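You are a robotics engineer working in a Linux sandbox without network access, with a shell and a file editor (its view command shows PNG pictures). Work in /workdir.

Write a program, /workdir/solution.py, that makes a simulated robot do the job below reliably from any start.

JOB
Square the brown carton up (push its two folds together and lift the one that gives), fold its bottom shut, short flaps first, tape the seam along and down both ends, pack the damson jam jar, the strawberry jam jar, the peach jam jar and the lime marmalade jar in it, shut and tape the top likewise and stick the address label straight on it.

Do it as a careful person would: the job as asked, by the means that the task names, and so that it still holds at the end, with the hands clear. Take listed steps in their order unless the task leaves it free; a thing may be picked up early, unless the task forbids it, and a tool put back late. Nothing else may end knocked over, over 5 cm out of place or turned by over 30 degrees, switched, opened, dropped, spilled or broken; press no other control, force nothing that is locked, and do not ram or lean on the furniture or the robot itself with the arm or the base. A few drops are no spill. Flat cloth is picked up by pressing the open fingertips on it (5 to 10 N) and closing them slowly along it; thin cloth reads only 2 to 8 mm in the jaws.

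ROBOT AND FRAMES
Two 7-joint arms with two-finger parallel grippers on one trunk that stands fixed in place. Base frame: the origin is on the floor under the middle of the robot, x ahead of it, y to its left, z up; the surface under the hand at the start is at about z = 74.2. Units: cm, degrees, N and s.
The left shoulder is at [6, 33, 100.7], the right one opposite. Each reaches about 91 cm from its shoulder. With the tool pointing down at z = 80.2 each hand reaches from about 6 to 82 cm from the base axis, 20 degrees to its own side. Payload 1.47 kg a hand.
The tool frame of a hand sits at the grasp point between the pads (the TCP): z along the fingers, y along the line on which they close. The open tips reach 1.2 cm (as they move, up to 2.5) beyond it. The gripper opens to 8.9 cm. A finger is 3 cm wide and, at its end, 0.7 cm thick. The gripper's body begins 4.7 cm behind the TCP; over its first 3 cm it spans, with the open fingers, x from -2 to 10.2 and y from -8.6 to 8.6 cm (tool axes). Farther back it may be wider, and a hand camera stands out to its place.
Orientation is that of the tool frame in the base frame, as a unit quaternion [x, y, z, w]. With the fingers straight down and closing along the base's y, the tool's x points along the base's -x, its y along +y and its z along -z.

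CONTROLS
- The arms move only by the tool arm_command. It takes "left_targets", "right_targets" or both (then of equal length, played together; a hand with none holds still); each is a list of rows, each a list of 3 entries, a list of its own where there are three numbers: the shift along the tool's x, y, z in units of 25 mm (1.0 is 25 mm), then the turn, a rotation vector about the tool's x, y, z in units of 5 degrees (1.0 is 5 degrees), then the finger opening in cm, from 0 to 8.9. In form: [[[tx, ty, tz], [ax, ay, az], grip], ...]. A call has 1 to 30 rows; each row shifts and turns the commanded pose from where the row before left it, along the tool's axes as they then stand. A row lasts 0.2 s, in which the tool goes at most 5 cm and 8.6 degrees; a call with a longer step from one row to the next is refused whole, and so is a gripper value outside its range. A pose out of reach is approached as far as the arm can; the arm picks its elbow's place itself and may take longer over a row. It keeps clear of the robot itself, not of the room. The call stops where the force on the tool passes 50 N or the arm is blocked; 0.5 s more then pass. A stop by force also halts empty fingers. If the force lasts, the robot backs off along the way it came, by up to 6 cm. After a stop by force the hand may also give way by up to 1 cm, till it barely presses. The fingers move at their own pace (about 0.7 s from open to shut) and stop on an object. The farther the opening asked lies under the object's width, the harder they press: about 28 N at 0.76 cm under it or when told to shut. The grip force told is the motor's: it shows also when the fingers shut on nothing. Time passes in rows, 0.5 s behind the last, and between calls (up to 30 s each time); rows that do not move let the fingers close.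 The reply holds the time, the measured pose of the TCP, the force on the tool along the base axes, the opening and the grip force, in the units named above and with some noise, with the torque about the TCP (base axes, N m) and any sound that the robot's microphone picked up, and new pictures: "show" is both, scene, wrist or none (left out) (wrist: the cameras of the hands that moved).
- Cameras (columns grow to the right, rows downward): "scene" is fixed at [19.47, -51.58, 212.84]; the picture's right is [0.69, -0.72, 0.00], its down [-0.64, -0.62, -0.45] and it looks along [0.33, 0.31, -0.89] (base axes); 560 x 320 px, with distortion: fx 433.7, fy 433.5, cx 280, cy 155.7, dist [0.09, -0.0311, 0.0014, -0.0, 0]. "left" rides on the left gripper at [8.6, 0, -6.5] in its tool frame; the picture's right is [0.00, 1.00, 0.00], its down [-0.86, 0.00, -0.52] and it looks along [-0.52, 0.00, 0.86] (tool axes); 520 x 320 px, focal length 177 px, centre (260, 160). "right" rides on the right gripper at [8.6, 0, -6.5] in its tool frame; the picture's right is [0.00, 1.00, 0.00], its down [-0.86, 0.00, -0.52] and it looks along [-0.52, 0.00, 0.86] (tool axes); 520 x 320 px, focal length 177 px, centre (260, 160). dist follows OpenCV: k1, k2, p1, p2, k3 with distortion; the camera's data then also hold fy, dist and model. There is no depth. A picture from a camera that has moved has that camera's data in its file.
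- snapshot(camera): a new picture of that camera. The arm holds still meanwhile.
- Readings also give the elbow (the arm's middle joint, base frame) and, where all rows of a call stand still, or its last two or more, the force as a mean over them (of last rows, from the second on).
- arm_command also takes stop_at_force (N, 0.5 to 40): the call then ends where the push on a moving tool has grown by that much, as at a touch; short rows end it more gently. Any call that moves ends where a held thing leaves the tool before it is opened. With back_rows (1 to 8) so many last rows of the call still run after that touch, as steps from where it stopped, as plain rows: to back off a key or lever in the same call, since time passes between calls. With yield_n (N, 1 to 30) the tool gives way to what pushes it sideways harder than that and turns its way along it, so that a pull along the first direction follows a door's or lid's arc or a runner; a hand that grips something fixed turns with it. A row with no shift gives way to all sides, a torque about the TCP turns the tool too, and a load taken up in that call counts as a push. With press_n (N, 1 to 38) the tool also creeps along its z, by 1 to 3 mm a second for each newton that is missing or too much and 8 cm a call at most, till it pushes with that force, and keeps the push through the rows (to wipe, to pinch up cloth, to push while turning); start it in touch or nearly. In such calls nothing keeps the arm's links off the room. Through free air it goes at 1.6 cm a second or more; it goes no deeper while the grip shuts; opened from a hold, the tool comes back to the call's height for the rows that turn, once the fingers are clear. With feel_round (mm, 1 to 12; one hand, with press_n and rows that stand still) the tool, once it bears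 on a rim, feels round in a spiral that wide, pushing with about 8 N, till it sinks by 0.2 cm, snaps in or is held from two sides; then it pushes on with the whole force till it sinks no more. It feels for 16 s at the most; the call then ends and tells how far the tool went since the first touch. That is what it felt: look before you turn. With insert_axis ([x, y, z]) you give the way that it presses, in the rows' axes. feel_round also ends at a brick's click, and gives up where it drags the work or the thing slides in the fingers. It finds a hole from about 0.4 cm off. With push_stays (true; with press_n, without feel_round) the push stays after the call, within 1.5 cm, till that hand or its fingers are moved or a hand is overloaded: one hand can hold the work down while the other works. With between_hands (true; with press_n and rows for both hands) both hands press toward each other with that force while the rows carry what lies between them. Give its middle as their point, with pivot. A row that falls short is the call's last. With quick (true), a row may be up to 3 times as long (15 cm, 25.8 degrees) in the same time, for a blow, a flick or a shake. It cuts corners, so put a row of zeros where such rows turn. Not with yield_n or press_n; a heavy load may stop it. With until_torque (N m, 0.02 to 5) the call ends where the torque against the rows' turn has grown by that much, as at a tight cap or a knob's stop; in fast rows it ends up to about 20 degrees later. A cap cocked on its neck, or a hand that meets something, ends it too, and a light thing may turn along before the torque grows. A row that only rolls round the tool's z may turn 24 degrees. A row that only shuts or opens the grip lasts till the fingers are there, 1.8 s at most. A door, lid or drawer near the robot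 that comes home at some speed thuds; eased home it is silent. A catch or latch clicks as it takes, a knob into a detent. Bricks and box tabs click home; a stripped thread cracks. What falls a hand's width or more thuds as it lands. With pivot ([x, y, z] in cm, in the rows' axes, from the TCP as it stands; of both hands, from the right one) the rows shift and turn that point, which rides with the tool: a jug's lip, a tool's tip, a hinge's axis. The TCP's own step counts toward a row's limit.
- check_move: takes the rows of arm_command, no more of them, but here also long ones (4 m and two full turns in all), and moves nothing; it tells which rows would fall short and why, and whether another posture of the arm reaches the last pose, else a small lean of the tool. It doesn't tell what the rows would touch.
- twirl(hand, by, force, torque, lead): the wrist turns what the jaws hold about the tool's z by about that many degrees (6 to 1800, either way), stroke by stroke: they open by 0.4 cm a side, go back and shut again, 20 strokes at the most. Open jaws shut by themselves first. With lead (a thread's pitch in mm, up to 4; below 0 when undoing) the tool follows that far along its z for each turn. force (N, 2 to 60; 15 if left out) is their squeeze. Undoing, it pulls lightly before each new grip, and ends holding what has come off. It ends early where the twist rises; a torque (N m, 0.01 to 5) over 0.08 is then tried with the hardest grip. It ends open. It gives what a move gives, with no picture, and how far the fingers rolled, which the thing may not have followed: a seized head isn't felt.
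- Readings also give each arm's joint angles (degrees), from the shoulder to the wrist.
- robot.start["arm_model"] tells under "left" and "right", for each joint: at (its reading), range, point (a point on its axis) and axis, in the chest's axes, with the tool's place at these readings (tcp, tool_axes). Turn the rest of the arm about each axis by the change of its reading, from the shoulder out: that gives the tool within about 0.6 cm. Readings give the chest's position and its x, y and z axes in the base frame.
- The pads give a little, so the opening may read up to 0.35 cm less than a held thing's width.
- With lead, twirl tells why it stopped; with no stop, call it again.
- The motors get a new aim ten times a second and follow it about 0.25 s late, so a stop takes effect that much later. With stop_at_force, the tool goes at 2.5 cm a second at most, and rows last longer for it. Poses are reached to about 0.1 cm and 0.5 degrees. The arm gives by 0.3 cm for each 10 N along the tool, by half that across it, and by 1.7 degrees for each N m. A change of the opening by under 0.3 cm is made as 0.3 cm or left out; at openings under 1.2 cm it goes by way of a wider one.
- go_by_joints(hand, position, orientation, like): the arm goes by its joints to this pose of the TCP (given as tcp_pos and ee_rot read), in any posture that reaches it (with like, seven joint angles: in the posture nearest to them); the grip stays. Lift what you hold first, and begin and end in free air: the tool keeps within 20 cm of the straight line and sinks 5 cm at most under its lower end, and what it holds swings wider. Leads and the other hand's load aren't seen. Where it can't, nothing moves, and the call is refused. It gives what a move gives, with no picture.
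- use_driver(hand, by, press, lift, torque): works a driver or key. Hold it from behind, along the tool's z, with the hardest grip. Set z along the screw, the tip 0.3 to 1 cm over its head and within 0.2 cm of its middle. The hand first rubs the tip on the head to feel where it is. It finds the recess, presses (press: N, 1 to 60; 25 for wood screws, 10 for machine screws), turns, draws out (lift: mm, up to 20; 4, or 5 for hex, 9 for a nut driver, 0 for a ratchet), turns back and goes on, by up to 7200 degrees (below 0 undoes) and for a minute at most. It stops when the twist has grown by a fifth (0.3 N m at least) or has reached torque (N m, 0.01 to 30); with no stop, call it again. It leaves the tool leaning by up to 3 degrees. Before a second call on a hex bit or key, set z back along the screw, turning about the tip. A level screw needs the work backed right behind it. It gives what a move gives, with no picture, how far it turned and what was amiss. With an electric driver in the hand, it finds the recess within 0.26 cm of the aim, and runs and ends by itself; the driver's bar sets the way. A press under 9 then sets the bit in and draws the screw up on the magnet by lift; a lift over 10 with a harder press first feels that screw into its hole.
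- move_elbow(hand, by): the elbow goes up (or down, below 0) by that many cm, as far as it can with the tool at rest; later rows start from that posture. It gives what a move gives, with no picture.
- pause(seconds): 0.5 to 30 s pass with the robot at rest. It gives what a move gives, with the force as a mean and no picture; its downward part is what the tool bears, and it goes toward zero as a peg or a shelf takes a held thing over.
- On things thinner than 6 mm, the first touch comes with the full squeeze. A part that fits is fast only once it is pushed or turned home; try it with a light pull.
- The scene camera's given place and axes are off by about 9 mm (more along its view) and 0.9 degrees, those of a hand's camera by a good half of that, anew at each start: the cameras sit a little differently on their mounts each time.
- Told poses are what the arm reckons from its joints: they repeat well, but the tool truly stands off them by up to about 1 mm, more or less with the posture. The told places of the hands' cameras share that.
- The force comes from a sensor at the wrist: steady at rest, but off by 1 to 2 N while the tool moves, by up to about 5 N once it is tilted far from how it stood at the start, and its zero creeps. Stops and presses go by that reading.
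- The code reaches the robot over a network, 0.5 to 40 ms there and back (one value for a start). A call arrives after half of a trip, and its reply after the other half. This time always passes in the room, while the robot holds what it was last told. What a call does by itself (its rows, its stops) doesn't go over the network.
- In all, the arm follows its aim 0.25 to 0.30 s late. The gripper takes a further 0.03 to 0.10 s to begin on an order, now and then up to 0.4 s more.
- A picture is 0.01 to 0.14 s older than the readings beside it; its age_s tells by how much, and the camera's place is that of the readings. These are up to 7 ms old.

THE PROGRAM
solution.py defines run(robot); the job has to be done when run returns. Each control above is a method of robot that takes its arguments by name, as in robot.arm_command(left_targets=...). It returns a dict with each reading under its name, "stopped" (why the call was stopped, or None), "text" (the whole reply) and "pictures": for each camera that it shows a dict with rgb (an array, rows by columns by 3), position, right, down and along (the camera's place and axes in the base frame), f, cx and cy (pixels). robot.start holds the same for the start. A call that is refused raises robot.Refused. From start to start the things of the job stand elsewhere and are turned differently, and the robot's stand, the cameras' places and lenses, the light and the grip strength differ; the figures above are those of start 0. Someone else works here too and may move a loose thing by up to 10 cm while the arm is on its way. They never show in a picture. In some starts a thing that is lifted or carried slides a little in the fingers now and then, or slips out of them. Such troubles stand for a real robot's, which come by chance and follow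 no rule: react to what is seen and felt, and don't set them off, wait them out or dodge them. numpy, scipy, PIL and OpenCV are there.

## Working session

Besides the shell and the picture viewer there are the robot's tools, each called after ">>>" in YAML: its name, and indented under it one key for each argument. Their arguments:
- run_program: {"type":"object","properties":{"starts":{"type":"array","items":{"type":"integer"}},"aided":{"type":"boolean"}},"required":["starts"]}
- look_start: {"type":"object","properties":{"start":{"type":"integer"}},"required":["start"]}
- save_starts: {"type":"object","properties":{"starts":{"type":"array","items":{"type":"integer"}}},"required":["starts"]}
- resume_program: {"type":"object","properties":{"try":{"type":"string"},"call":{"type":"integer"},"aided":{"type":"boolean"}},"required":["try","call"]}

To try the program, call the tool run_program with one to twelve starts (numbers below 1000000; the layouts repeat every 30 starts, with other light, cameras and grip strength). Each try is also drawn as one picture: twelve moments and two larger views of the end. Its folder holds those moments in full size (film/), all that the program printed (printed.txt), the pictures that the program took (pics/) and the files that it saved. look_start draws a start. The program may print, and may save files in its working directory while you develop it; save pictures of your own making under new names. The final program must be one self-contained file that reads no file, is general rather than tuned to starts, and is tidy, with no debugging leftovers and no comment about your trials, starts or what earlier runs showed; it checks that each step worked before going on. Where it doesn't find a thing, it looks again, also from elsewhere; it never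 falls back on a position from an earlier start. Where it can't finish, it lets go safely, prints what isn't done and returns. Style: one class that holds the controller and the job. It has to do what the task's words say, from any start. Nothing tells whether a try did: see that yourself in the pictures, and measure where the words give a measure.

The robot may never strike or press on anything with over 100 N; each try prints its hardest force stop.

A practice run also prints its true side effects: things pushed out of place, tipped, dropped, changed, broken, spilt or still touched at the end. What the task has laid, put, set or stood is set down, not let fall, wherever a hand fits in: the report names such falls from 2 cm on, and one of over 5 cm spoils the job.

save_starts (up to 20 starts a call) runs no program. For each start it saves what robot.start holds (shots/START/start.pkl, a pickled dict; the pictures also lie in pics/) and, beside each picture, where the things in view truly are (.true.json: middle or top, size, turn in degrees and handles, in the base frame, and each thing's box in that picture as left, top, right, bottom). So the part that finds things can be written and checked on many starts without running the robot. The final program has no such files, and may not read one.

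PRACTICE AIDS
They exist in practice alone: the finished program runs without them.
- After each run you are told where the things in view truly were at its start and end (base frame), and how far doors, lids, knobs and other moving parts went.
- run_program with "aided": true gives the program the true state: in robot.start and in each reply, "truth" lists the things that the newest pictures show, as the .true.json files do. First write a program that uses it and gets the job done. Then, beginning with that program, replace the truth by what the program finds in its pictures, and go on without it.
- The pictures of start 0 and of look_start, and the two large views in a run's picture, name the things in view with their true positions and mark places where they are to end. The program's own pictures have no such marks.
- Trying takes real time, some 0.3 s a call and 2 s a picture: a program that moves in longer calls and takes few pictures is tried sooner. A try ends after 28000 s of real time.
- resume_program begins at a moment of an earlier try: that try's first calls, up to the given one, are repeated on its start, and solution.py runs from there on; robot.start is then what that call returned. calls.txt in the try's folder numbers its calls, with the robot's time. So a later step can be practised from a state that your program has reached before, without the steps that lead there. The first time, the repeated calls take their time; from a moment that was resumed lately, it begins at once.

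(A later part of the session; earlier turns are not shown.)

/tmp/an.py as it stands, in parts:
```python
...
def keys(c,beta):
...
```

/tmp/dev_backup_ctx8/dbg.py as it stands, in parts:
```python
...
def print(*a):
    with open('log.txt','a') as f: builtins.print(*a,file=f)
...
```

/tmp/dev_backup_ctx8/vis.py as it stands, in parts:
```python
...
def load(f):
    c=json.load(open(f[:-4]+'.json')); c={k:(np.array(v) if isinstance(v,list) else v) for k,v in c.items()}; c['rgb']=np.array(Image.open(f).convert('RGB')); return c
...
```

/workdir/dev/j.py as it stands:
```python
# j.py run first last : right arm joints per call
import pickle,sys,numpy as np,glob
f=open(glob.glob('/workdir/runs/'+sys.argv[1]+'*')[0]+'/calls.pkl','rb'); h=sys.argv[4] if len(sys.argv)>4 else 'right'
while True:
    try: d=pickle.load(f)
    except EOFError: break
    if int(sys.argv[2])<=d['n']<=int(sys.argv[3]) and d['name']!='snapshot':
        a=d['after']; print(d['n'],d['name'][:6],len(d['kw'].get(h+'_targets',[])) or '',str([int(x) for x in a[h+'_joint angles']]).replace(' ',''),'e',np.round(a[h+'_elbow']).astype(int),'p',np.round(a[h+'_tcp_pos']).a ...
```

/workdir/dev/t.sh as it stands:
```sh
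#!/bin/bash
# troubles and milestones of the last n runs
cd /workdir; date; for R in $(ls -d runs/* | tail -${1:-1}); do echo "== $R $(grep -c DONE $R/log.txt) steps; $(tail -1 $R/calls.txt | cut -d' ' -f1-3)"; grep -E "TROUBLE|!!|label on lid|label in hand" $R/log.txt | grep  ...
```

```bash
cd /workdir && cat dev/kin.py; cat dev/dry.py; cat dev/refit.py; dev/t.sh 8 220; nproc; free -g
```

```text
class Arm:
    def __init__(s,model,chest_p,chest_R):
        s.q0=np.radians(model['at']); s.lo,s.hi=np.radians(model['range']).T
        s.pt=np.array(model['point'])@chest_R+chest_p
        s.ax=np.array([unit(a) for a in model['axis']])@chest_R
        s.p=np.array(model['tcp'])@chest_R+chest_p; s.R=(np.array(model['tool_axes'])@chest_R).T
        u,_,vt=np.linalg.svd(s.R); s.R=u@vt
    def fk(s,q):
        R=np.eye(3); t=np.zeros(3); P=[];A=[]
        for i in range(7):
            P.append(R@s.pt[i]+t); A.append(R@s.ax[i])
            Q=cv2.Rodrigues(s.ax[i]*(q[i]-s.q0[i]))[0]
            t=t+R@(s.pt[i]-Q@s.pt[i]); R=R@Q
        return R@s.p+t,R@s.R,np.array(P),np.array(A)
    def ik(s,p,R,q,iters=60,center=0.0):
        q=np.array(q,float)
        for it in range(iters):
            pp,RR,P,A=s.fk(q)
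            e=np.r_[(p-pp)/30,cv2.Rodrigues(R@RR.T)[0].ravel()]
            err=np.linalg.norm(e)
            if err<5e-4 and it>0: break
            J=np.vstack([np.cross(A,pp-P).T/30,A.T])
            Ji=J.T@np.linalg.inv(J@J.T+2e-4*np.eye(6))
            dq=Ji@e
            if center and it==0: dq+=(np.eye(7)-Ji@J)@(center*(np.maximum(0,s.lo+0.45-q)-np.maximum(0,q-s.hi+0.45)))
            m=np.abs(dq).max(); q=np.clip(q+dq*min(1,0.1/max(m,1e-9)),s.lo,s.hi)
        return q,err
"""Kinematic dry run: dry.py [starts...]; prints reach, joint and clearance trouble per step."""
import glob,sys,pickle,json,os
src=''.join(open(f).read() for f in sorted(glob.glob('/workdir/dev/p[0-9]_*.py'))); exec(src); exec(open('/workdir/dev/kin.py').read())
np.set_printoptions(precision=1,suppress=True,linewidth=200)
def grid(xs,ys,zs): return np.array(np.meshgrid(xs,ys,zs)).reshape(3,-1).T
def hand_points(w):
    r=finger_reach(w); L=5+3.6*w/8.9
    return np.vstack([grid([-1.5,1.5],[-w/2-.7,w/2+.7],[r]),grid([-1.5,1.5],[-w/2-1.2,w/2+1.2],[r-3]),grid([-1.8,1.8],[-L,L],[-4.3,-6]),grid([-2.3,2.3],[-5.2,0,5.2],[-4.7]),
      grid([-3.75,3.75],[-4,0,4],[-9,-14]),grid([7,10.2],[-4.5,0,4.5],[-5.5,-9]),grid([-6],[-2,2],[-9,-12])])
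def box_sd(P,c,half,yaw=0):
    q=np.abs((P-c)@turned(Z,yaw))-half; return np.linalg.norm(np.maximum(q,0),axis=1)+np.minimum(q.max(1),0)
def cyl_sd(P,c,r,h):
    q=np.c_[np.linalg.norm((P-c)[:,:2],axis=1)-r,np.abs(P[:,2]-c[2])-h]; return np.linalg.norm(np.maximum(q,0),axis=1)+np.minimum(q.max(1),0)
class Fake:
    class Refused(Exception): pass
    def __init__(s,k):
        s.k=k; s.start=pickle.load(open(f'/workdir/shots/{k}/start.pkl','rb')); s.T={}
        for f in glob.glob(f'/workdir/shots/{k}/pics/*.true.json'): s.T.update({t['name']:t for t in json.load(open(f))['things']})
        s.arm={h:Arm(s.start['arm_model'][h],np.array(s.start['chest position']),np.array(s.start['chest axes'])) for h in HANDS}
        s.q={h:s.arm[h].q0.copy() for h in HANDS}; s.cmd={h:s.arm[h].fk(s.q[h])[:2] for h in HANDS}; s.w={h:8.88 for h in HANDS}; s.worst={}; s.calls=0; s.time=0
        s.jars={n:np.array(s.T[n]['centre']) for n in JARS if n in s.T}; s.mat=None; s.gun=None
    def note(s,key,v):
        if v<s.worst.get(key,1e9): s.worst[key]=v
    def cloud(s,h):
        p,R,P,A=s.arm[h].fk(s.q[h]); H=p+hand_points(s.w[h])@R.T
        links=np.vstack([np.linspace(P[1],P[3],6),np.linspace(P[3],P[4],8),np.linspace(P[4],P[6],3),np.linspace(P[6],p-14*R[:,2],3)])
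        if h=='right' and s.gun is not None and s.w[h]==0:
            G=np.vstack([[[9.3+5.35*cos(a),-2.7+5.35*sin(a),z] for a in range(0,360,30) for z in (-2.6,0,3.2)],grid([19.3],[2.1,4.5],[-2.6,3.2]),grid([-10,-6],[-1,1],[-1.2,1.8])]); H=np.vstack([H,p+G@(R@s.gun).T])
        return np.vstack([H,links]),np.r_[np.zeros(len(H)),np.full(len(links),4.8)]
    def check(s,hands):
        C={h:s.cloud(h) for h in HANDS}
        for h in hands:
            p,R=s.cmd[h]; a=h[0].upper(); P,r=C[h]; q=np.degrees(s.q[h]); lo,hi=np.degrees(s.arm[h].lo),np.degrees(s.arm[h].hi)
            s.note(a+' reach',reach_left_over(h,(p,R))-2); s.note(a+' near',np.linalg.norm(p-24.7*R[:,2]-SHOULDER[h])-21.5)
            for j in range(7): s.note(a+' J%d'%(j+1),min(q[j]-lo[j],hi[j]-q[j])/5-(5 if j in (0,2,4) else 2 if j==6 else 1))
            s.note(a+' torso',(box_sd(P,np.array([-18,0,100]),[8.5,9,60])-r).min()-3.5)
            if s.mat is None: continue
            on=P[:,0]>s.mat[0]-18-r
            if on.any(): s.note(a+' table',(P[on,2]-r[on]).min()-74+0.7)
            for n,c in s.jars.items(): s.note(a+' '+n.split()[0],(cyl_sd(P,c,2.5,3.1)-r).min()-1.0)
            l=s.T.get('address label')
            if l: s.note(a+' feeder',(box_sd(P,np.array(l['centre'])+[1,0,-3.7],[6.7,5.5,3.8])-r).min()-1.0)
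            s.note(a+' board',(((P-s.mat-[18,0,0])@[-0.73,0,0.68])-r).min()-1); s.note(a+' stand',(box_sd(P,s.mat+[33,45,8],[15,25,10])-r).min()-1)
        D=np.linalg.norm(C['left'][0][:,None]-C['right'][0][None],axis=2)-C['left'][1][:,None]-C['right'][1][None]; s.note('arms',D.min()-1.5)
        if os.environ.get('PAIR') and D.min()<1.5: i,j=np.unravel_index(D.argmin(),D.shape); print(i,len(D),j,D.shape[1],C['left'][0][i],C['right'][0][j],D.min())
    def reply(s):
        r=dict(stopped=None,text='',pictures={}); s.calls+=1
        for h in HANDS:
            r.update({h+'_tcp_pos':s.cmd[h][0],h+'_ee_rot':Rotation.from_matrix(s.cmd[h][1]).as_quat(),h+'_gripper_width':s.w[h],h+'_contact_force':np.zeros(3),h+'_torque':np.zeros(3),h+'_joint angles':np.degrees(s.q[h]),h+'_elbow':s.arm[h].fk(s.q[h])[2][3]})
        return r
    def arm_command(s,**kw):
        if 'stop_at_force' in kw and s.b.stance=='flat': kw={k:[[[x*0.28 for x in r[0]],r[1],r[2]] for r in v] if 'targets' in k else v for k,v in kw.items()}
        T={h:kw[h+'_targets'] for h in HANDS if h+'_targets' in kw}; n=len(next(iter(T.values()))); s.time+=0.2*n+0.5
        for i in range(n):
            for h in T:
                t,a,w=T[h][i]; p,R=s.cmd[h]; assert np.linalg.norm(t)<=2.0001 and (np.linalg.norm(a)*5<=8.6 or np.hypot(a[0],a[1])<1e-6),(t,a); assert 0<=w<=8.9
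                s.cmd[h]=p+R@np.array(t)*2.5,R@cv2.Rodrigues(np.radians(np.array(a)*5))[0]; s.w[h]=w
                if h=='right' and w>0: s.gun=None
                s.q[h],e=s.arm[h].ik(*s.cmd[h],s.q[h],iters=12,center=0.15); s.note(h[0].upper()+' ik',(0.02-e)*30)
            if i%2 or i==n-1: s.check(T)
        return s.reply()
    def go_by_joints(s,hand,position,orientation,like):
        s.cmd[hand]=np.array(position),Rotation.from_quat(orientation).as_matrix(); A=s.arm[hand]; q,e=A.ik(*s.cmd[hand],np.radians(like))
        for k in range(15):
            p,R,P,X_=A.fk(q); n=np.linalg.svd(np.vstack([np.cross(X_,p-P).T/30,X_.T]))[2][-1]; q,e=A.ik(*s.cmd[hand],q+0.5*n*(n@(np.radians(like)-q)))
        q0=s.q[hand]
        for f in [1]: s.q[hand]=q0+(q-q0)*f; s.check([hand]); P,r=s.cloud(hand); s.note(hand[0].upper()+' go box',(box_sd(P,s.b.middle,[10.4,7.4,5],bearing(s.b.u))-r).min()-3)
        s.time+=3; return s.reply()
    def move_elbow(s,hand,by):
        A=s.arm[hand]
        for k in range(60):
            p,R,P,X_=A.fk(s.q[hand]); n=np.linalg.svd(np.vstack([np.cross(X_,p-P).T/30,X_.T]))[2][-1]; dz=A.fk(s.q[hand]+0.02*n)[2][3,2]-P[3,2]
            if abs(dz)<0.01: break
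            s.q[hand]=A.ik(*s.cmd[hand],s.q[hand]+0.05*n*np.sign(dz))[0]
        return s.reply()
    def pause(s,seconds): s.time+=seconds; return s.reply()
    def check_move(s,**kw): return dict(text='')
class Dry(CartonPacker):
    out=None; full=False
    def need(s,c,t): pass
    def check_hold(s): pass
    def bear(s,*a,**k): return True
    def roll_along(s,side,st,f,free): s.move(right=[s.holding_gun(*{0:(11.6,a),90:(a,1.2),180:(-11.6,a)}[side],t) for a,t in st],step=2)
    def roll_round(s,c,first,t,free): s.move(right=s.holding_gun(*{0:(10.4,1.2),90:(-11.6,0)}[first],t[1]))
    def mark(s,tag,*values):
        if values: return
        bad={k:v for k,v in s.robot.worst.items() if v<0}; s.robot.worst={}
        if bad or s.full: s.out.append((tag,bad,[[int(x) for x in s.reading[h+'_joint angles']] for h in HANDS]))
    def view(s,hand,picture=None): s.mark('view '+s.stance); return None
    def calibrated(s,views): return views
    def fit_mat(s,view): s.robot.mat=np.r_[MATS[s.robot.k],MAT_TOP]; return s.robot.mat
    def shows_tape(s,*a): return True
    def find_label_in_hand(s):
        s.find_carton(beside_left=True); st=s.tips('left')+3*s.pose('left')[1][:,2]
        for o in (12*s.u+16*Z,16*s.u-4*s.v+12*Z): s.look('right',st,o,-s.v); s.mark('label view')
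        return 0,0,0
    def look_into_carton(s): s.find_carton(); s.packed={n:np.array(q[:2]) for n,q in zip(JARS[:s.njar],JAR_SLOTS)}
    njar=0
    def set_jar_down(s,hand,pose,way):
        s.need(1,0); s.move(**{hand:pose[:2]}); s.mark('jar down'); s.held=None; s.grip(hand,6.2); s.shift(hand,-9*way)
        if hand=='right': s.njar+=1
        else: s.robot.jars[s.cur]=np.r_[pose[0][:2],77.2]
    def take_jar(s,hand,name,tilts):
        s.cur=name; keep=s.robot.jars.pop(name); s.fit_jar=lambda v,n,foot=0:keep if n==name else s.robot.jars.get(n); r=super().take_jar(hand,name,tilts); del s.fit_jar
        if r is None: s.robot.jars[name]=keep
        return r
    def find_carton(s,beside_left=False,any_flaps=False): s.possible_stances={s.stance}; return super().find_carton(beside_left)
    def fit_carton(s,view,stance,any_flaps): return 1,stance,s.fit_carton0(view)
    def fit_carton0(s,view):
        if s.stance=='flat' and not s.seen:
            t=s.robot.T['brown carton inside']; u=heading(t['yaw']); s.seen=True; return np.r_[(np.array(t['top'])+4*np.cross(Z,u)+7*u)[:2],t['yaw'],0,0,0]
        return np.r_[s.middle[:2],bearing(s.u),0,0,0]
    seen=False
    def fit_gun(s,view): return np.array([s.mat[0]+1.5,s.mat[1]-33,GUN_HEIGHT]),6
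    def fit_jar(s,view,name,foot=TABLE_TOP): return s.robot.jars.get(name)
    def fit_label(s,view,height): l=s.robot.T['address label']; return np.array(l['centre']),l['yaw']+90
    def find_gun_in_hand(s): s.gun_axes=turned(Y,-46.7); s.roller=s.gun_axes@[19.4,3.3,0.1]; s.robot.gun=s.gun_axes; return True
MATS=pickle.load(open('/workdir/dev/mats.pkl','rb'))
exec(open(os.environ.get('JOB','/workdir/dev/dryjob.py')).read())
if __name__=='__main__':
    from multiprocessing import Pool
    ks=[int(a) for a in sys.argv[1:]] or range(30)
    def safe(b):
        try: job(b)
        except Exception as e:
            import traceback; print('\nFAIL',b.robot.k,repr(e)[:80],[f.name for f in traceback.extract_tb(e.__traceback__)][2:],b.packed,b.jars,b.label,b.middle)
    def one(k):
        b=Dry(Fake(k)); b.robot.b=b; b.out=[]; b.full=bool(os.environ.get('FULL')); safe(b); b.mark('end'); return k,b.mat,b.out,b.robot.calls,b.robot.time
    res=Pool(2).map(one,ks)
    if len(ks)<=2:
        for k,m,out,n,t in res:
            print(k,m,n,'calls %.0f s'%t)
            for tag,bad,q in out: print('  ',tag,{a:round(float(v),1) for a,v in bad.items()},str(q).replace(' ',''))
    else:
        S={}
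        for k,m,out,n,t in res:
            for tag,bad,q in out:
                for a,v in bad.items(): S.setdefault((tag,a),{}); S[tag,a][k]=min(v,S[tag,a].get(k,0))
        for (tag,a),d in S.items(): print(tag,'|',a,'| n=%d'%len(d),' '.join('%d:%.1f'%x for x in sorted(d.items(),key=lambda x:x[1])[:5]))
# refit.py globs : rerun fit_carton on saved views against truth
exec(open('/workdir/dev/kv.py').read())
from multiprocessing import Pool
def one(f):
    v,d=kload(f); o=Off(d); o.mark=lambda *a:0; T=d['truth']
    if d['mat'] is None or np.ndim(o.leans)!=2: return
    c=project(v,o.middle); dist=np.linalg.norm(v['place']-o.middle)
    if abs(c[0]-260)>25 or abs(c[1]-113)>25 or dist<26: return
    a,st,val=o.fit_carton(v,o.stance); err=''
    if val is not None and 'left wall' in T and 'right wall' in T and st!='flat':
        l,q=np.array(T['left wall']['centre']),np.array(T['right wall']['centre']); err=np.r_[val[:2]-((l+q)/2)[:2],(val[2]-bearing(q-l)+90)%180-90].round(1)
    return f[5:],st,round(a,2),err,None if val is None else val[3:].round()
for r in Pool(2).map(one,sorted(sum([glob.glob(g+'/k*right.pkl') for g in sys.argv[1:]],[]))):
    if r: print(*r)
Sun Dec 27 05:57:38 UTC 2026
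== runs/066_start62 4 steps; 228 401.5 s
  !! 163  ["right hand out of reach, approached as far as the arm can: row 1 (row 1: the arm would meet the robot's body; short by 0.5 cm and 0.0 degrees)"] [[57, 40, -30, 89, 106, 43, -35], [-12, -50, 62, 169, 0, -14, 1
163 TROUBLE a hand could not reach its place
  !! 188  ['right hand out of reach, approached as far as the arm can: row 4 (row 4: the arm is stretched; short by 1.0 cm and 5.0 degrees)'] [[-6, -19, 21, 114, 5, 75, 31], [-9, 51, 3, 23, 3, 88, -21]]
188 TROUBLE a hand could not reach its place
  !! 199  ['right hand out of reach, approached as far as the arm can: row 4 (row 4: the arm is stretched; short by 0.9 cm and 4.0 degrees)'] [[-6, -19, 21, 114, 6, 75, 30], [-9, 53, 3, 20, 3, 89, -20]]
199 TROUBLE a hand could not reach its place
  !! 210  ['right hand out of reach, approached as far as the arm can: row 4 (row 4: the arm is stretched; short by 1.0 cm and 5.0 degrees)'] [[-6, -19, 21, 114, 5, 75, 31], [-9, 51, 3, 22, 3, 88, -21]]
210 TROUBLE a hand could not reach its place
  !! 221  ['right hand out of reach, approached as far as the arm can: row 4 (row 4: the arm is stretched; short by 0.9 cm and 4.0 degrees)'] [[-6, -19, 20, 114, 5, 75, 31], [-9, 50, 2, 25, 4, 87, -21]]
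221 TROUBLE a hand could not reach its place
Stopped because a hand could not reach its place. Not done: turning it over, opening it wide, packing the damson jam jar, packing the strawberry jam jar, packing the peach jam jar, packing the lime marmalade jar, shutting and taping its top, sticking
== runs/066_start63 9 steps; 369 675.0 s
85 TROUBLE the carton is not to be seen as it should stand
  !! 185 go_by_joints the robot refused a move (it found no way there; nothing moved)
  !! 187 go_by_joints the robot refused a move (it found no way there; nothing moved)
333 TROUBLE neither hand reaches the lime marmalade jar
342 TROUBLE neither hand reaches the lime marmalade jar
351 TROUBLE neither hand reaches the lime marmalade jar
364 TROUBLE neither hand reaches the lime marmalade jar
Stopped because neither hand reaches the lime marmalade jar. Not done: packing the lime marmalade jar, shutting and taping its top, sticking the label on.
== runs/066_start64 8 steps; 389 703.5 s
87 TROUBLE the carton is not to be seen as it should stand
  !! 226 go_by_joints the robot refused a move (it found no way there; nothing moved)
  !! 228 go_by_joints the robot refused a move (it found no way there; nothing moved)
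  !! 230 go_by_joints the robot refused a move (it found no way there; nothing moved)
  !! 231  ['right hand out of reach, approached as far as the arm can: row 2 (row 2: the arm is stretched; short by 2.1 cm and 1.0 degrees)'] [[24, 12, 50, 116, 80, -69, -42], [-10, 49, 5, 23, 18, 101, -40]]
231 TROUBLE a hand could not reach its place
343 TROUBLE the fingers came down on the peach jam jar
357 TROUBLE the peach jam jar is not where it was
371 TROUBLE the peach jam jar is not where it was
385 TROUBLE the peach jam jar is not where it was
Stopped because the peach jam jar is not where it was. Not done: packing the peach jam jar, packing the lime marmalade jar, shutting and taping its top, sticking the label on.
== runs/066_start65 3 steps; 193 338.8 s
97 TROUBLE the carton is not to be seen as it should stand
190 TROUBLE the roller does not bear on the carton
  !! 191  ['left hand out of reach, approached as far as the arm can: row 2 (row 2: the arm is stretched; short by 1.1 cm and 0.0 degrees)'] [[15, 81, 105, 28, 112, -52, -140], [-5, -26, 71, 161, 66, -31, 105]]
191 TROUBLE a hand could not reach its place
  !! 192  ['left hand out of reach, approached as far as the arm can: row 1 (row 1: the arm is stretched; short by 2.1 cm and 0.0 degrees)'] [[17, 80, 107, 25, 110, -54, -140], [-5, -26, 71, 161, 66, -31, 105]]
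192 TROUBLE a hand could not reach its place
  !! 193  ['left hand out of reach, approached as far as the arm can: row 1 (row 1: the arm is stretched; short by 1.1 cm and 0.0 degrees)'] [[16, 82, 118, 29, 98, -57, -135], [-5, -26, 71, 161, 66, -31, 105]]
    ~~~~~~~~~^^^^^^^^^^^^^^^^^^^^^^^^^^^^^^^^^^^^^^^^^^^^^^^
  File "solution.py", line 470, in need
    raise Trouble(trouble)
<run_path>.Trouble: a hand could not reach its place
== runs/066_start67 3 steps; 216 386.6 s
  !! 163  ["right hand out of reach, approached as far as the arm can: row 2 (row 2: the arm would meet the robot's body; short by 0.3 cm and 0.0 degrees)"] [[-1, 72, 77, 59, 134, -29, -130], [-11, -47, 63, 169, 6, -16, 
163 TROUBLE a hand could not reach its place
181 TROUBLE the carton is not to be seen as it should stand
195 TROUBLE the carton is not to be seen as it should stand
209 TROUBLE the carton is not to be seen as it should stand
Stopped because the carton is not to be seen as it should stand. Not done: shutting and taping its bottom, turning it over, opening it wide, packing the damson jam jar, packing the strawberry jam jar, packing the peach jam jar, packing the lime marma
== runs/066_start68 8 steps; 318 580.4 s
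284 TROUBLE neither hand reaches the peach jam jar
293 TROUBLE neither hand reaches the peach jam jar
302 TROUBLE neither hand reaches the peach jam jar
311 TROUBLE neither hand reaches the peach jam jar
Stopped because neither hand reaches the peach jam jar. Not done: packing the peach jam jar, packing the lime marmalade jar, shutting and taping its top, sticking the label on.
== runs/066_start72 7 steps; 312 546.9 s
  !! 174 go_by_joints the robot refused a move (it found no way there; nothing moved)
  !! 176 go_by_joints the robot refused a move (it found no way there; nothing moved)
280 TROUBLE neither hand reaches the strawberry jam jar
289 TROUBLE neither hand reaches the strawberry jam jar
298 TROUBLE neither hand reaches the strawberry jam jar
307 TROUBLE neither hand reaches the strawberry jam jar
Stopped because neither hand reaches the strawberry jam jar. Not done: packing the strawberry jam jar, packing the peach jam jar, packing the lime marmalade jar, shutting and taping its top, sticking the label on.
== runs/066_start88 4 steps; 335 597.5 s
  !! 125 go_by_joints the robot refused a move (it found no way there; nothing moved)
  !! 189 go_by_joints the robot refused a move (it found no way there; nothing moved)
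  !! 191 go_by_joints the robot refused a move (it found no way there; nothing moved)
  !! 194 go_by_joints the robot refused a move (it found no way there; nothing moved)
  !! 197 stopped in row 3 (right hand): the held thing left the tool [] [[-7, -29, 1, 119, 0, 90, -6], [-48, 34, 17, 89, 11, 35, -45]]
197 TROUBLE the tape gun slipped out of the fingers
  !! 203 stopped in row 4 (right hand): the force on the tool passed its limit at 57 N (the readings are from after the [] [[-7, -29, 1, 119, 0, 90, -6], [-62, 47, 36, 97, 24, 6, -71]]
203 TROUBLE hard stop
  !! 209 stopped in row 5 (right hand): the force on the tool passed its limit at 57 N (the readings are from after the [] [[-7, -29, 1, 119, 0, 90, -6], [-63, 49, 37, 97, 24, 6, -72]]
209 TROUBLE hard stop
  !! 214 stopped in row 6 (right hand): the force on the tool passed its limit at 50 N (the readings are from after the [] [[-7, -29, 1, 119, 0, 90, -6], [-61, 46, 34, 97, 24, 10, -68]]
214 TROUBLE hard stop
214 TROUBLE hard stop
  !! 273 stopped in row 8 (left hand): the force on the tool passed its limit at 58 N (the readings are from after the  [] [[-7, 80, 69, 109, -6, -50, -52], [-99, 84, 75, 118, -3, 34, -82]]
273 TROUBLE hard stop
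304 TROUBLE the carton is not to be seen as it should stand
318 TROUBLE the carton is not to be seen as it should stand
332 TROUBLE the carton is not to be seen as it should stand
Stopped because the carton is not to be seen as it should stand. Not done: turning it over, opening it wide, packing the damson jam jar, packing the strawberry jam jar, packing the peach jam jar, packing the lime marmalade jar, shutting and taping it
2
               total        used        free      shared  buff/cache   available
Mem:               3           0           3           0           0           3
Swap:              0           0           0
```

```bash
cd /workdir && grep -nE "true|gun in hand|half way|anchored|down near|^[0-9]+ cut" runs/066_start62/log.txt | cut -c1-260 | head -20; python3 dev/j.py 066_start62 112 165
```

```text
32:      true [59.5,-25.1,81.6] -90.8 wall 91.1
42:      true [57.4,-23.8,85.8] -88.9 wall 89.0
46:      true [60.5,-23.5,85.8] -42.2 wall 84.0
67:113 gun in hand [46.76 -0.17  0.31] 0.96
68:116 gun in hand [44.81  0.09 -0.43] 0.98
86:134 half way L[-5.0,-0.2,5.9] F[0.5,0.8,17.1] w3.6 [84,37,-35,99,91,3,-67] R[0.1,1.1,24.1] F[0.7,0.2,4.5] w2.2 [-8,-15,13,126,47,32,95] roller[2.7,0.0,1.4]
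87:143 anchored L[-0.1,5.9,5.5] F[-0.2,-1.0,19.6] w0.0 [57,40,-30,89,105,43,-35] R[0.1,1.1,24.2] F[0.6,0.0,4.0] w2.2 [-8,-15,13,126,47,32,95] roller[2.7,0.1,1.4]
116:      true [83.4,-41.3,85.7] -6.8 wall 89.0
118:      true [83.4,-41.3,85.7] -6.8 wall 89.0
124:      true [83.4,-41.3,85.7] -6.8 wall 89.0
128:      true [83.4,-41.3,85.7] -6.8 wall 89.0
130:      true [83.4,-41.3,85.7] -6.8 wall 89.0
134:      true [83.4,-41.3,85.7] -6.8 wall 89.0
136:      true [83.4,-41.3,85.7] -6.8 wall 89.0
140:      true [83.4,-41.3,85.7] -6.8 wall 89.0
142:      true [83.4,-41.3,85.7] -6.8 wall 89.0
112 arm_co 7 [-46,15,24,97,-3,59,-21] e [ 16 -41 128] p [ 60 -57  99] F [ 0  0 -4] 
114 go_by_  [-9,-3,9,105,33,29,93] e [ 10 -33 130] p [ 68 -30 120] F [ 0  0 -5] 
115 arm_co 6 [-15,19,6,77,38,62,106] e [ 20 -36 126] p [ 73 -33 114] F [ 0  0 -4] 
117 arm_co 8 [-16,16,7,96,47,49,92] e [ 19 -36 127] p [ 71 -33 104] F [ 0  0 -4] 
118 arm_co 4 [-15,14,7,99,47,48,92] e [ 18 -36 128] p [ 70 -32 104] F [ 1 -1 -4] 
119 arm_co 3 [-15,13,8,101,48,47,92] e [ 17 -35 128] p [ 70 -32 104] F [ 2 -3 -4] 
120 arm_co 2 [-15,12,8,102,48,46,91] e [ 17 -35 128] p [ 69 -32 104] F [ 4 -3 -4] 
121 arm_co 5 [-15,11,7,101,47,47,93] e [ 17 -35 128] p [ 69 -32 106] F [ 3 -3 -5] 
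122 arm_co 5 [-15,11,7,99,46,49,95] e [ 17 -35 128] p [ 69 -32 107] F [ 4 -4 -5] 
123 arm_co 5 [-15,10,7,98,45,50,96] e [ 16 -35 129] p [ 69 -32 109] F [ 4 -4 -5] 
124 arm_co 4 [-15,11,7,95,44,53,98] e [ 17 -35 128] p [ 70 -32 110] F [ 2 -3 -5] 
125 arm_co 4 [-14,8,7,98,44,50,97] e [ 15 -35 129] p [ 69 -31 111] F [ 2 -2 -2] 
126 arm_co 4 [-13,4,8,102,44,47,95] e [ 14 -34 129] p [ 68 -30 111] F [ 2 -1 -1] 
127 arm_co 4 [-12,1,8,107,44,42,94] e [ 12 -33 130] p [ 67 -29 111] F [ 2 -2 -3] 
128 arm_co 4 [-11,-1,9,110,45,39,92] e [ 10 -33 130] p [ 66 -28 111] F [ 2 -2 -2] 
129 arm_co 4 [-11,-4,10,114,46,36,91] e [  9 -33 130] p [ 65 -27 112] F [1 0 0] 
130 arm_co 3 [-10,-5,10,116,46,35,91] e [  8 -32 130] p [ 64 -27 112] F [ 1 -1  4] 
131 arm_co 4 [-10,-7,11,118,46,34,91] e [  7 -32 130] p [ 63 -26 112] F [ 1 -1  4] 
132 arm_co 5 [-9,-10,12,121,46,33,92] e [  6 -32 130] p [ 62 -25 112] F [ 0 -1  4] 
133 arm_co 5 [-9,-12,12,123,47,32,94] e [  5 -32 130] p [ 60 -24 112] F [ 1 -1  5] 
134 arm_co 5 [-8,-15,13,126,47,32,95] e [  3 -31 130] p [ 59 -23 112] F [1 0 4] 
135 arm_co  [-8,-15,13,126,47,32,95] e [  3 -31 130] p [ 59 -23 112] F [0 0 5] 
136 arm_co  [-8,-15,13,126,47,32,95] e [  3 -31 130] p [ 59 -23 112] F [ 0 -1  4] 
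137 arm_co  [-8,-15,13,126,47,32,95] e [  3 -31 130] p [ 59 -23 112] F [ 0 -1  4] 
138 arm_co  [-8,-15,13,126,47,32,95] e [  3 -31 130] p [ 59 -23 112] F [ 0 -1  5] 
139 arm_co  [-8,-15,13,126,47,32,95] e [  3 -31 130] p [ 59 -23 112] F [ 0 -1  4] 
140 arm_co  [-8,-15,13,126,47,32,95] e [  3 -31 130] p [ 59 -23 112] F [0 0 4] 
141 arm_co  [-8,-15,13,126,47,32,95] e [  3 -31 130] p [ 59 -23 112] F [0 0 4] 
142 arm_co  [-8,-15,13,126,47,32,95] e [  3 -31 130] p [ 59 -23 112] F [1 0 4] 
143 arm_co  [-8,-15,13,126,47,32,95] e [  3 -31 130] p [ 59 -23 112] F [0 0 4] 
144 arm_co 11 [-6,-23,18,135,48,24,96] e [ -1 -31 130] p [ 55 -20 111] F [1 0 3] 
145 arm_co 9 [-4,-29,23,142,49,16,97] e [ -4 -30 129] p [ 52 -17 110] F [0 0 3] 
146 arm_co 9 [-2,-34,29,148,50,9,99] e [ -7 -30 127] p [ 49 -15 110] F [1 0 4] 
147 arm_co 9 [-2,-39,38,154,50,3,103] e [ -9 -29 126] p [ 46 -12 109] F [0 0 3] 
148 arm_co 7 [-3,-43,46,157,51,0,107] e [-11 -28 124] p [ 44 -11 108] F [1 0 3] 
149 arm_co 6 [-4,-46,53,159,51,-2,111] e [-13 -27 123] p [ 43  -9 107] F [1 0 4] 
150 move_e  [0,-45,37,163,-5,-4,155] e [-12 -30 124] p [ 42  -9 107] F [0 0 4] 
151 arm_co 3 [1,-46,37,162,-4,0,156] e [-13 -30 124] p [ 42  -9 107] F [0 0 2] 
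152 arm_co 2 [2,-46,36,162,-4,0,156] e [-12 -30 124] p [ 42  -9 107] F [-1  1  0] 
153 arm_co 3 [1,-47,38,162,-4,0,157] e [-13 -30 123] p [ 41  -8 107] F [ 0  0 -4] 
154 arm_co 3 [0,-49,41,163,-3,0,158] e [-14 -30 123] p [ 41  -8 107] F [ 0  0 -4] 
155 arm_co 3 [-1,-50,45,164,-3,-1,160] e [-14 -29 122] p [ 40  -7 106] F [ 0  0 -5] 
156 arm_co 3 [-2,-51,48,165,-3,-2,161] e [-15 -28 122] p [ 40  -7 105] F [ 0  0 -4] 
157 arm_co 3 [-4,-52,51,165,-2,-4,163] e [-15 -27 121] p [ 40  -7 104] F [-1  1 -4] 
158 move_e  [-4,-52,51,165,-2,-4,163] e [-15 -27 121] p [ 40  -7 104] F [-1  1 -4] 
159 arm_co 3 [-4,-51,50,166,-2,-4,162] e [-14 -27 122] p [ 40  -7 104] F [-4  3 -4] 
160 arm_co 5 [-6,-50,54,167,-2,-8,164] e [-14 -26 122] p [ 40  -7 103] F [-4  4 -4] 
161 arm_co 5 [-9,-50,57,168,-1,-11,165] e [-14 -25 122] p [ 40  -7 101] F [-4  4 -4] 
162 arm_co 5 [-12,-50,62,169,0,-14,167] e [-13 -24 121] p [ 40  -7 100] F [-4  4 -4] 
163 arm_co 4 [-12,-50,62,169,0,-14,167] e [-13 -24 121] p [ 40  -7 100] F [-4  3 -4] 
164 arm_co  [-13,-51,63,169,0,-14,167] e [-14 -23 121] p [ 40  -7 100] F [ 0  0 -4] 
165 arm_co  [-13,-51,63,169,0,-14,167] e [-14 -23 121] p [ 40  -7 100] F [ 0  0 -4] 
```

```bash
cd /workdir && cat /tmp/p.py; python3 /tmp/p.py 2>&1 | tail -30
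```

```text
import pickle,glob,numpy as np,re,sys
for d in sorted(glob.glob('/workdir/runs/06[3-9]*')):
    C={}; f=open(d+'/calls.pkl','rb')
    while True:
        try: c=pickle.load(f); C[c['n']]=c
        except EOFError: break
    St={}; f=open(d+'/states.pkl','rb')
    while True:
        try: n,s=pickle.load(f); St[n]=s
        except EOFError: break
    L=open(d+'/log.txt').read().split('\n')
    for i,l in enumerate(L):
        if ' half way ' in l:
            n=int(l.split()[0]); s=St[n]; r=s['middle'][:2]-[6,-33]; b=np.degrees(np.arctan2(r[1],r[0])); u=np.degrees(np.arctan2(s['u'][1],s['u'][0]))
            e=next((int(x.split()[0]) for x in L[i:] if re.match(r'\d+ (down near wall|TROUBLE)',x)),None)
            a=C[e]['after']; print(d[14:],s['stance'][:2],'d %.1f rad %.0f rel %.0f'%(np.linalg.norm(r),b,u-b),str([int(x) for x in a['right_joint angles']]).replace(' ',''),np.round(a['right_elbow']).astype(int),'dl %.0f'%np.linalg.norm(s['middle'][:2]-[6,33]),str([int(x) for x in a['left_joint angles']]).replace(' ',''))
063_start66 on d 55.2 rad 20 rel -51 [-7,-51,65,166,-7,-11,175] [-15 -26 121] dl 70 [47,24,-17,109,111,33,-48]
063_start66 up d 54.1 rad 20 rel -55 [-21,-53,95,162,27,-15,165] [-14 -20 118] dl 69 [-138,-53,149,97,-61,-59,122]
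063_start72 on d 56.1 rad 13 rel -50 [-17,-48,66,165,-5,-12,173] [-12 -22 122] dl 76 [30,35,5,91,93,28,-39]
063_start80 on d 58.8 rad 6 rel -51 [30,1,26,153,62,-51,93] [  9 -28 130] dl 84 [17,57,32,66,46,23,-13]
065_start61 on d 55.4 rad 13 rel -50 [-16,-48,70,167,8,-17,163] [-12 -22 122] dl 76 [41,35,-8,92,99,33,-39]
065_start61 up d 56.2 rad 13 rel -53 [31,18,36,152,60,-67,101] [ 16 -23 127] dl 77 [-3,59,55,90,49,4,-30]
065_start66 on d 54.9 rad 20 rel -52 [-8,-52,67,166,-5,-12,176] [-15 -25 120] dl 70 [-22,53,54,101,-102,-9,121]
065_start66 up d 54.3 rad 21 rel -53 [-24,-42,103,160,55,-23,136] [-11 -20 122] dl 69 [-138,-51,150,99,-59,-58,121]
065_start72 on d 55.9 rad 13 rel -50 [-15,-48,69,165,6,-11,164] [-13 -23 121] dl 76 [7,40,37,93,79,13,-39]
065_start73 on d 58.9 rad 10 rel -50 [-28,-40,75,162,15,-20,151] [ -8 -20 124] dl 81 [23,45,15,77,75,26,-28]
065_start73 up d 58.6 rad 10 rel -53 [-58,-29,119,150,63,-33,116] [  1 -16 125] dl 80 [12,56,33,76,64,19,-33]
065_start75 on d 54.9 rad 7 rel -50 [-8,-14,71,162,62,-41,105] [  1 -27 130] dl 80 [7,52,45,82,43,11,-15]
065_start75 up d 54.0 rad 8 rel -55 [41,16,24,155,62,-66,106] [ 14 -23 127] dl 79 [15,55,32,78,66,20,-35]
065_start79 on d 62.5 rad 13 rel -49 [-38,-26,89,154,35,-28,126] [ -1 -21 127] dl 80 [22,43,12,79,79,27,-31]
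065_start79 up d 63.4 rad 12 rel -54 [-92,-24,146,145,49,-45,115] [ 10 -17 126] dl 82 [24,57,8,66,78,35,-32]
065_start80 on d 58.2 rad 7 rel -49 [13,-2,43,157,59,-48,96] [  7 -29 130] dl 83 [16,54,33,71,49,20,-15]
065_start80 up d 58.3 rad 7 rel -54 [-46,-64,97,138,154,5,39] [ -9 -10 113] dl 83 [21,62,22,61,60,30,-25]
066_start62 on d 54.7 rad 11 rel -51 [-12,-50,62,169,0,-14,167] [-13 -24 121] dl 77 [57,40,-30,89,106,43,-35]
066_start63 on d 55.7 rad 12 rel -53 [-20,-49,74,162,12,-10,162] [-12 -21 121] dl 77 [7,79,83,39,137,-41,-146]
066_start64 on d 56.4 rad 17 rel -50 [-13,-50,64,166,-10,-14,176] [-13 -24 121] dl 73 [-19,52,67,110,24,-8,-2]
066_start65 on d 54.6 rad 11 rel -51 [-4,-26,70,161,66,-30,105] [ -5 -27 128] dl 78 [7,82,93,43,122,-42,-137]
066_start67 on d 55.1 rad 12 rel -50 [-11,-47,63,169,6,-16,160] [-13 -25 122] dl 77 [-1,72,77,59,134,-29,-130]
066_start68 on d 55.1 rad 12 rel -51 [-15,-51,66,166,-3,-12,172] [-13 -23 121] dl 77 [1,77,84,54,128,-35,-132]
066_start72 on d 56.0 rad 13 rel -50 [-16,-48,68,165,3,-11,166] [-13 -22 121] dl 76 [-4,77,87,63,117,-33,-121]
066_start88 on d 58.6 rad 3 rel -51 [-35,-48,70,161,-9,-14,176] [ -8 -17 121] dl 86 [22,60,27,58,46,28,-11]
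```

```bash
cd /workdir && grep -nE "gun in hand|half way|anchored|down near|^[0-9]+ cut" runs/065_start75/log.txt | cut -c1-200 | head -20; n=$(grep -E "anchored" runs/065_start75/log.txt | head -1 | cut -d' ' -f1); python3 dev/j.py 065_start75 $n $((n+34))
```

```text
67:112 gun in hand [43.53 -0.09  0.09] 0.97
69:117 gun in hand [42.4   0.03 -0.53] 0.99
87:135 half way L[-4.4,-0.4,5.9] F[0.2,0.3,16.1] w3.6 [55,34,-5,101,21,-7,-15] R[0.0,1.1,24.2] F[1.2,-1.3,3.9] w2.2 [-5,-15,7,127,50,31,92] roller[2.4,0.2,1.4]
88:144 anchored L[-0.2,5.9,5.5] F[-0.6,-0.3,20.3] w0.0 [7,52,46,82,43,11,-15] R[-0.0,1.2,24.1] F[1.0,-1.0,3.7] w2.2 [-5,-15,7,127,50,30,91] roller[2.3,0.3,1.4]
108:163 down near wall L[-0.1,6.0,5.5] F[-0.3,0.4,20.5] w0.0 [7,52,45,82,43,11,-15] R[-23.5,1.3,11.6] F[-3.5,-1.9,-3.5] w2.2 [-8,-14,71,162,62,-41,105] roller[-11.5,0.3,-6.8]
115:170 cut L[-0.0,6.1,5.5] F[2.8,0.7,19.9] w0.0 [7,53,45,82,43,11,-15] R[-24.2,1.2,13.7] F[0.7,-1.8,-3.8] w2.2 [0,-33,55,163,55,-15,117] roller[-14.8,0.2,-6.6]
233:375 gun in hand [43.4  -0.01 -0.06] 0.98
234:378 gun in hand [43.08 -0.   -0.41] 0.99
253:397 half way L[-4.9,-0.6,5.6] F[0.5,0.7,17.7] w3.6 [30,46,34,96,59,-24,-71] R[-0.1,1.1,23.8] F[1.5,-1.4,3.4] w2.2 [-5,-13,12,135,61,18,84] roller[2.5,-0.1,1.1]
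254:407 anchored L[0.0,5.8,5.2] F[-0.9,-0.5,19.7] w0.0 [15,54,32,78,66,21,-35] R[-0.1,1.1,23.8] F[1.0,-1.0,4.3] w2.2 [-5,-13,12,135,61,18,84] roller[2.4,-0.1,1.1]
273:425 down near wall L[0.0,5.8,5.2] F[-0.4,-0.3,19.3] w0.0 [15,55,32,78,66,20,-35] R[-23.7,1.1,11.6] F[-2.7,-2.1,-3.9] w2.2 [41,16,24,155,62,-66,106] roller[-11.6,0.1,-6.6]
277:429 cut L[0.0,5.8,5.2] F[-0.4,-0.3,19.4] w0.0 [15,55,32,78,66,20,-35] R[-24.1,1.1,13.6] F[1.0,-1.8,-4.2] w2.2 [39,2,26,156,67,-49,105] roller[-14.8,-0.1,-6.7]
144 arm_co  [-5,-15,7,127,50,30,91] e [  3 -32 130] p [ 60 -26 112] F [ 0 -1  4] 
145 arm_co 11 [-2,-22,12,136,51,21,92] e [ -1 -32 130] p [ 56 -23 111] F [ 0 -2  4] 
146 arm_co 9 [0,-28,17,143,52,13,93] e [ -3 -31 129] p [ 53 -20 110] F [ 0 -2  3] 
147 arm_co 9 [0,-32,24,149,53,6,94] e [ -6 -31 128] p [ 51 -18 110] F [ 0 -2  4] 
148 arm_co 9 [0,-36,33,154,53,-1,98] e [ -8 -30 127] p [ 48 -15 109] F [ 0 -2  3] 
149 arm_co 7 [-1,-38,42,157,54,-5,102] e [ -9 -29 126] p [ 46 -13 108] F [ 0 -2  4] 
150 arm_co 6 [-4,-42,51,159,55,-7,106] e [-11 -28 124] p [ 44 -12 107] F [ 0 -2  4] 
151 move_e  [-4,-42,50,159,55,-7,106] e [-11 -28 124] p [ 44 -12 107] F [ 0 -2  4] 
152 arm_co 4 [-5,-46,51,158,56,-1,108] e [-12 -27 123] p [ 44 -11 107] F [-2 -1  0] 
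153 arm_co 3 [-6,-47,54,159,56,-2,109] e [-13 -27 123] p [ 43 -11 107] F [-1 -2 -4] 
154 arm_co 3 [-6,-48,56,159,56,-3,110] e [-13 -26 123] p [ 43 -10 107] F [-1 -2 -4] 
155 arm_co 3 [-7,-48,59,160,57,-4,111] e [-13 -26 122] p [ 42 -10 106] F [-1 -2 -4] 
156 arm_co 3 [-7,-48,61,160,57,-6,112] e [-14 -26 122] p [ 42  -9 106] F [-1 -2 -4] 
157 arm_co 3 [-8,-48,64,161,57,-8,113] e [-13 -25 122] p [ 42  -9 105] F [-2  0 -3] 
158 move_e  [-8,-48,63,161,57,-7,113] e [-13 -25 122] p [ 42  -9 105] F [-2  0 -3] 
159 arm_co 3 [-7,-46,63,161,57,-9,113] e [-13 -26 123] p [ 42  -9 104] F [-4  1 -3] 
160 arm_co 5 [-8,-41,65,162,57,-15,113] e [-11 -26 124] p [ 42  -9 103] F [-5  1 -4] 
161 arm_co 5 [-9,-36,67,163,56,-20,115] e [ -9 -26 126] p [ 42  -9 101] F [-4  1 -4] 
162 arm_co 5 [-8,-26,69,163,60,-30,110] e [ -5 -26 128] p [ 42  -9 100] F [-4  1 -3] 
163 arm_co 4 [-8,-14,71,162,62,-41,105] e [  1 -27 130] p [42 -9 98] F [-4  1 -4] 
164 arm_co 5 [1,-22,54,163,56,-28,110] e [ -3 -29 129] p [ 43 -10 100] F [-3  0 -4] 
165 arm_co 2 [1,-22,53,163,55,-28,110] e [ -3 -29 129] p [ 43 -10 100] F [-4  1 -4] 
166 arm_co 4 [6,-25,44,163,51,-22,111] e [ -4 -30 129] p [ 44 -11 101] F [-5  3 -2] 
167 arm_co 4 [9,-27,38,162,50,-17,111] e [ -4 -31 129] p [ 44 -12 101] F [-7  4  0] 
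168 arm_co 3 [13,-27,30,161,47,-14,112] e [ -4 -33 129] p [ 45 -12 102] F [-9  5  2] 
169 arm_co 3 [15,-28,25,160,46,-10,111] e [ -4 -34 129] p [ 45 -13 102] F [-10   6   3] 
170 arm_co 8 [0,-33,55,163,55,-15,117] e [ -8 -29 127] p [ 42  -9 101] F [-1 -2 -4] 
172 arm_co  [0,-33,55,163,55,-15,117] e [ -8 -29 127] p [ 42  -9 101] F [-1 -2 -4] 
173 arm_co 5 [-11,-55,36,143,42,27,114] e [-14 -26 121] p [ 44 -11 119] F [-1 -2 -4] 
174 go_by_  [-11,-55,36,143,42,27,114] e [-14 -26 121] p [ 44 -11 119] F [-1 -2 -4] 
175 go_by_  [0,-4,-4,107,42,29,84] e [  9 -33 130] p [ 68 -34 120] F [-1 -1 -4] 
177 go_by_  [-38,13,33,108,33,47,26] e [ 16 -38 128] p [ 65 -31  99] F [ 0  0 -3] 
178 go_by_  [-51,30,22,76,-7,66,-29] e [ 20 -46 124] p [ 60 -68  99] F [-1  0 -4] 
```

```bash
cd /workdir && python3 - <<'P'
import pickle,numpy as np
np.set_printoptions(precision=2,suppress=True,linewidth=200)
st=pickle.load(open('shots/2/start.pkl','rb'))
print(st['arm_model']['right'])
print(st.keys())
P
```

```text
{'at': [81.26, -28.51, -49.34, 123.93, -21.83, 76.54, -139.1], 'range': [[-175.0, 175.0], [-116.0, 118.0], [-175.0, 175.0], [-3.0, 181.0], [-175.0, 175.0], [-95.0, 178.0], [-175.0, 175.0]], 'point': [[6.0, -33.0, 0.0], [6.0, -33.0, 0.0], [3.87, -46.82, 25.75], [8.27, -44.45, 27.38], [36.59, -23.71, 26.41], [36.59, -23.71, 26.41], [42.33, -18.73, 16.72]], 'axis': [[0.0, 0.0, 1.0], [-0.9884, 0.152, 0.0], [-0.0725, -0.4717, 0.8788], [-0.5427, 0.7579, 0.362], [0.7348, 0.6372, -0.2325], [-0.6551, 0.7555, 0.0004], [0.0, 0.0006, -1.0]], 'slides': [False, False, False, False, False, False, False], 'tcp': [42.33, -18.72, 1.74], 'tool_axes': [[-1.0, -0.0004, 0.0], [-0.0004, 1.0, 0.0006], [0.0, 0.0006, -1.0]]}
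dict_keys(['stopped', 'text', 'clock', 'left_tcp_pos', 'left_ee_rot', 'left_contact_force', 'left_torque', 'left_gripper_width', 'left_finger_force', 'left_joint angles', 'left_elbow', 'right_tcp_pos', 'right_ee_rot', 'right_contact_force', 'right_torque', 'right_gripper_width', 'right_finger_force', 'right_joint angles', 'right_elbow', 'chest position', 'chest axes', 'pictures', 'arm_model'])
```

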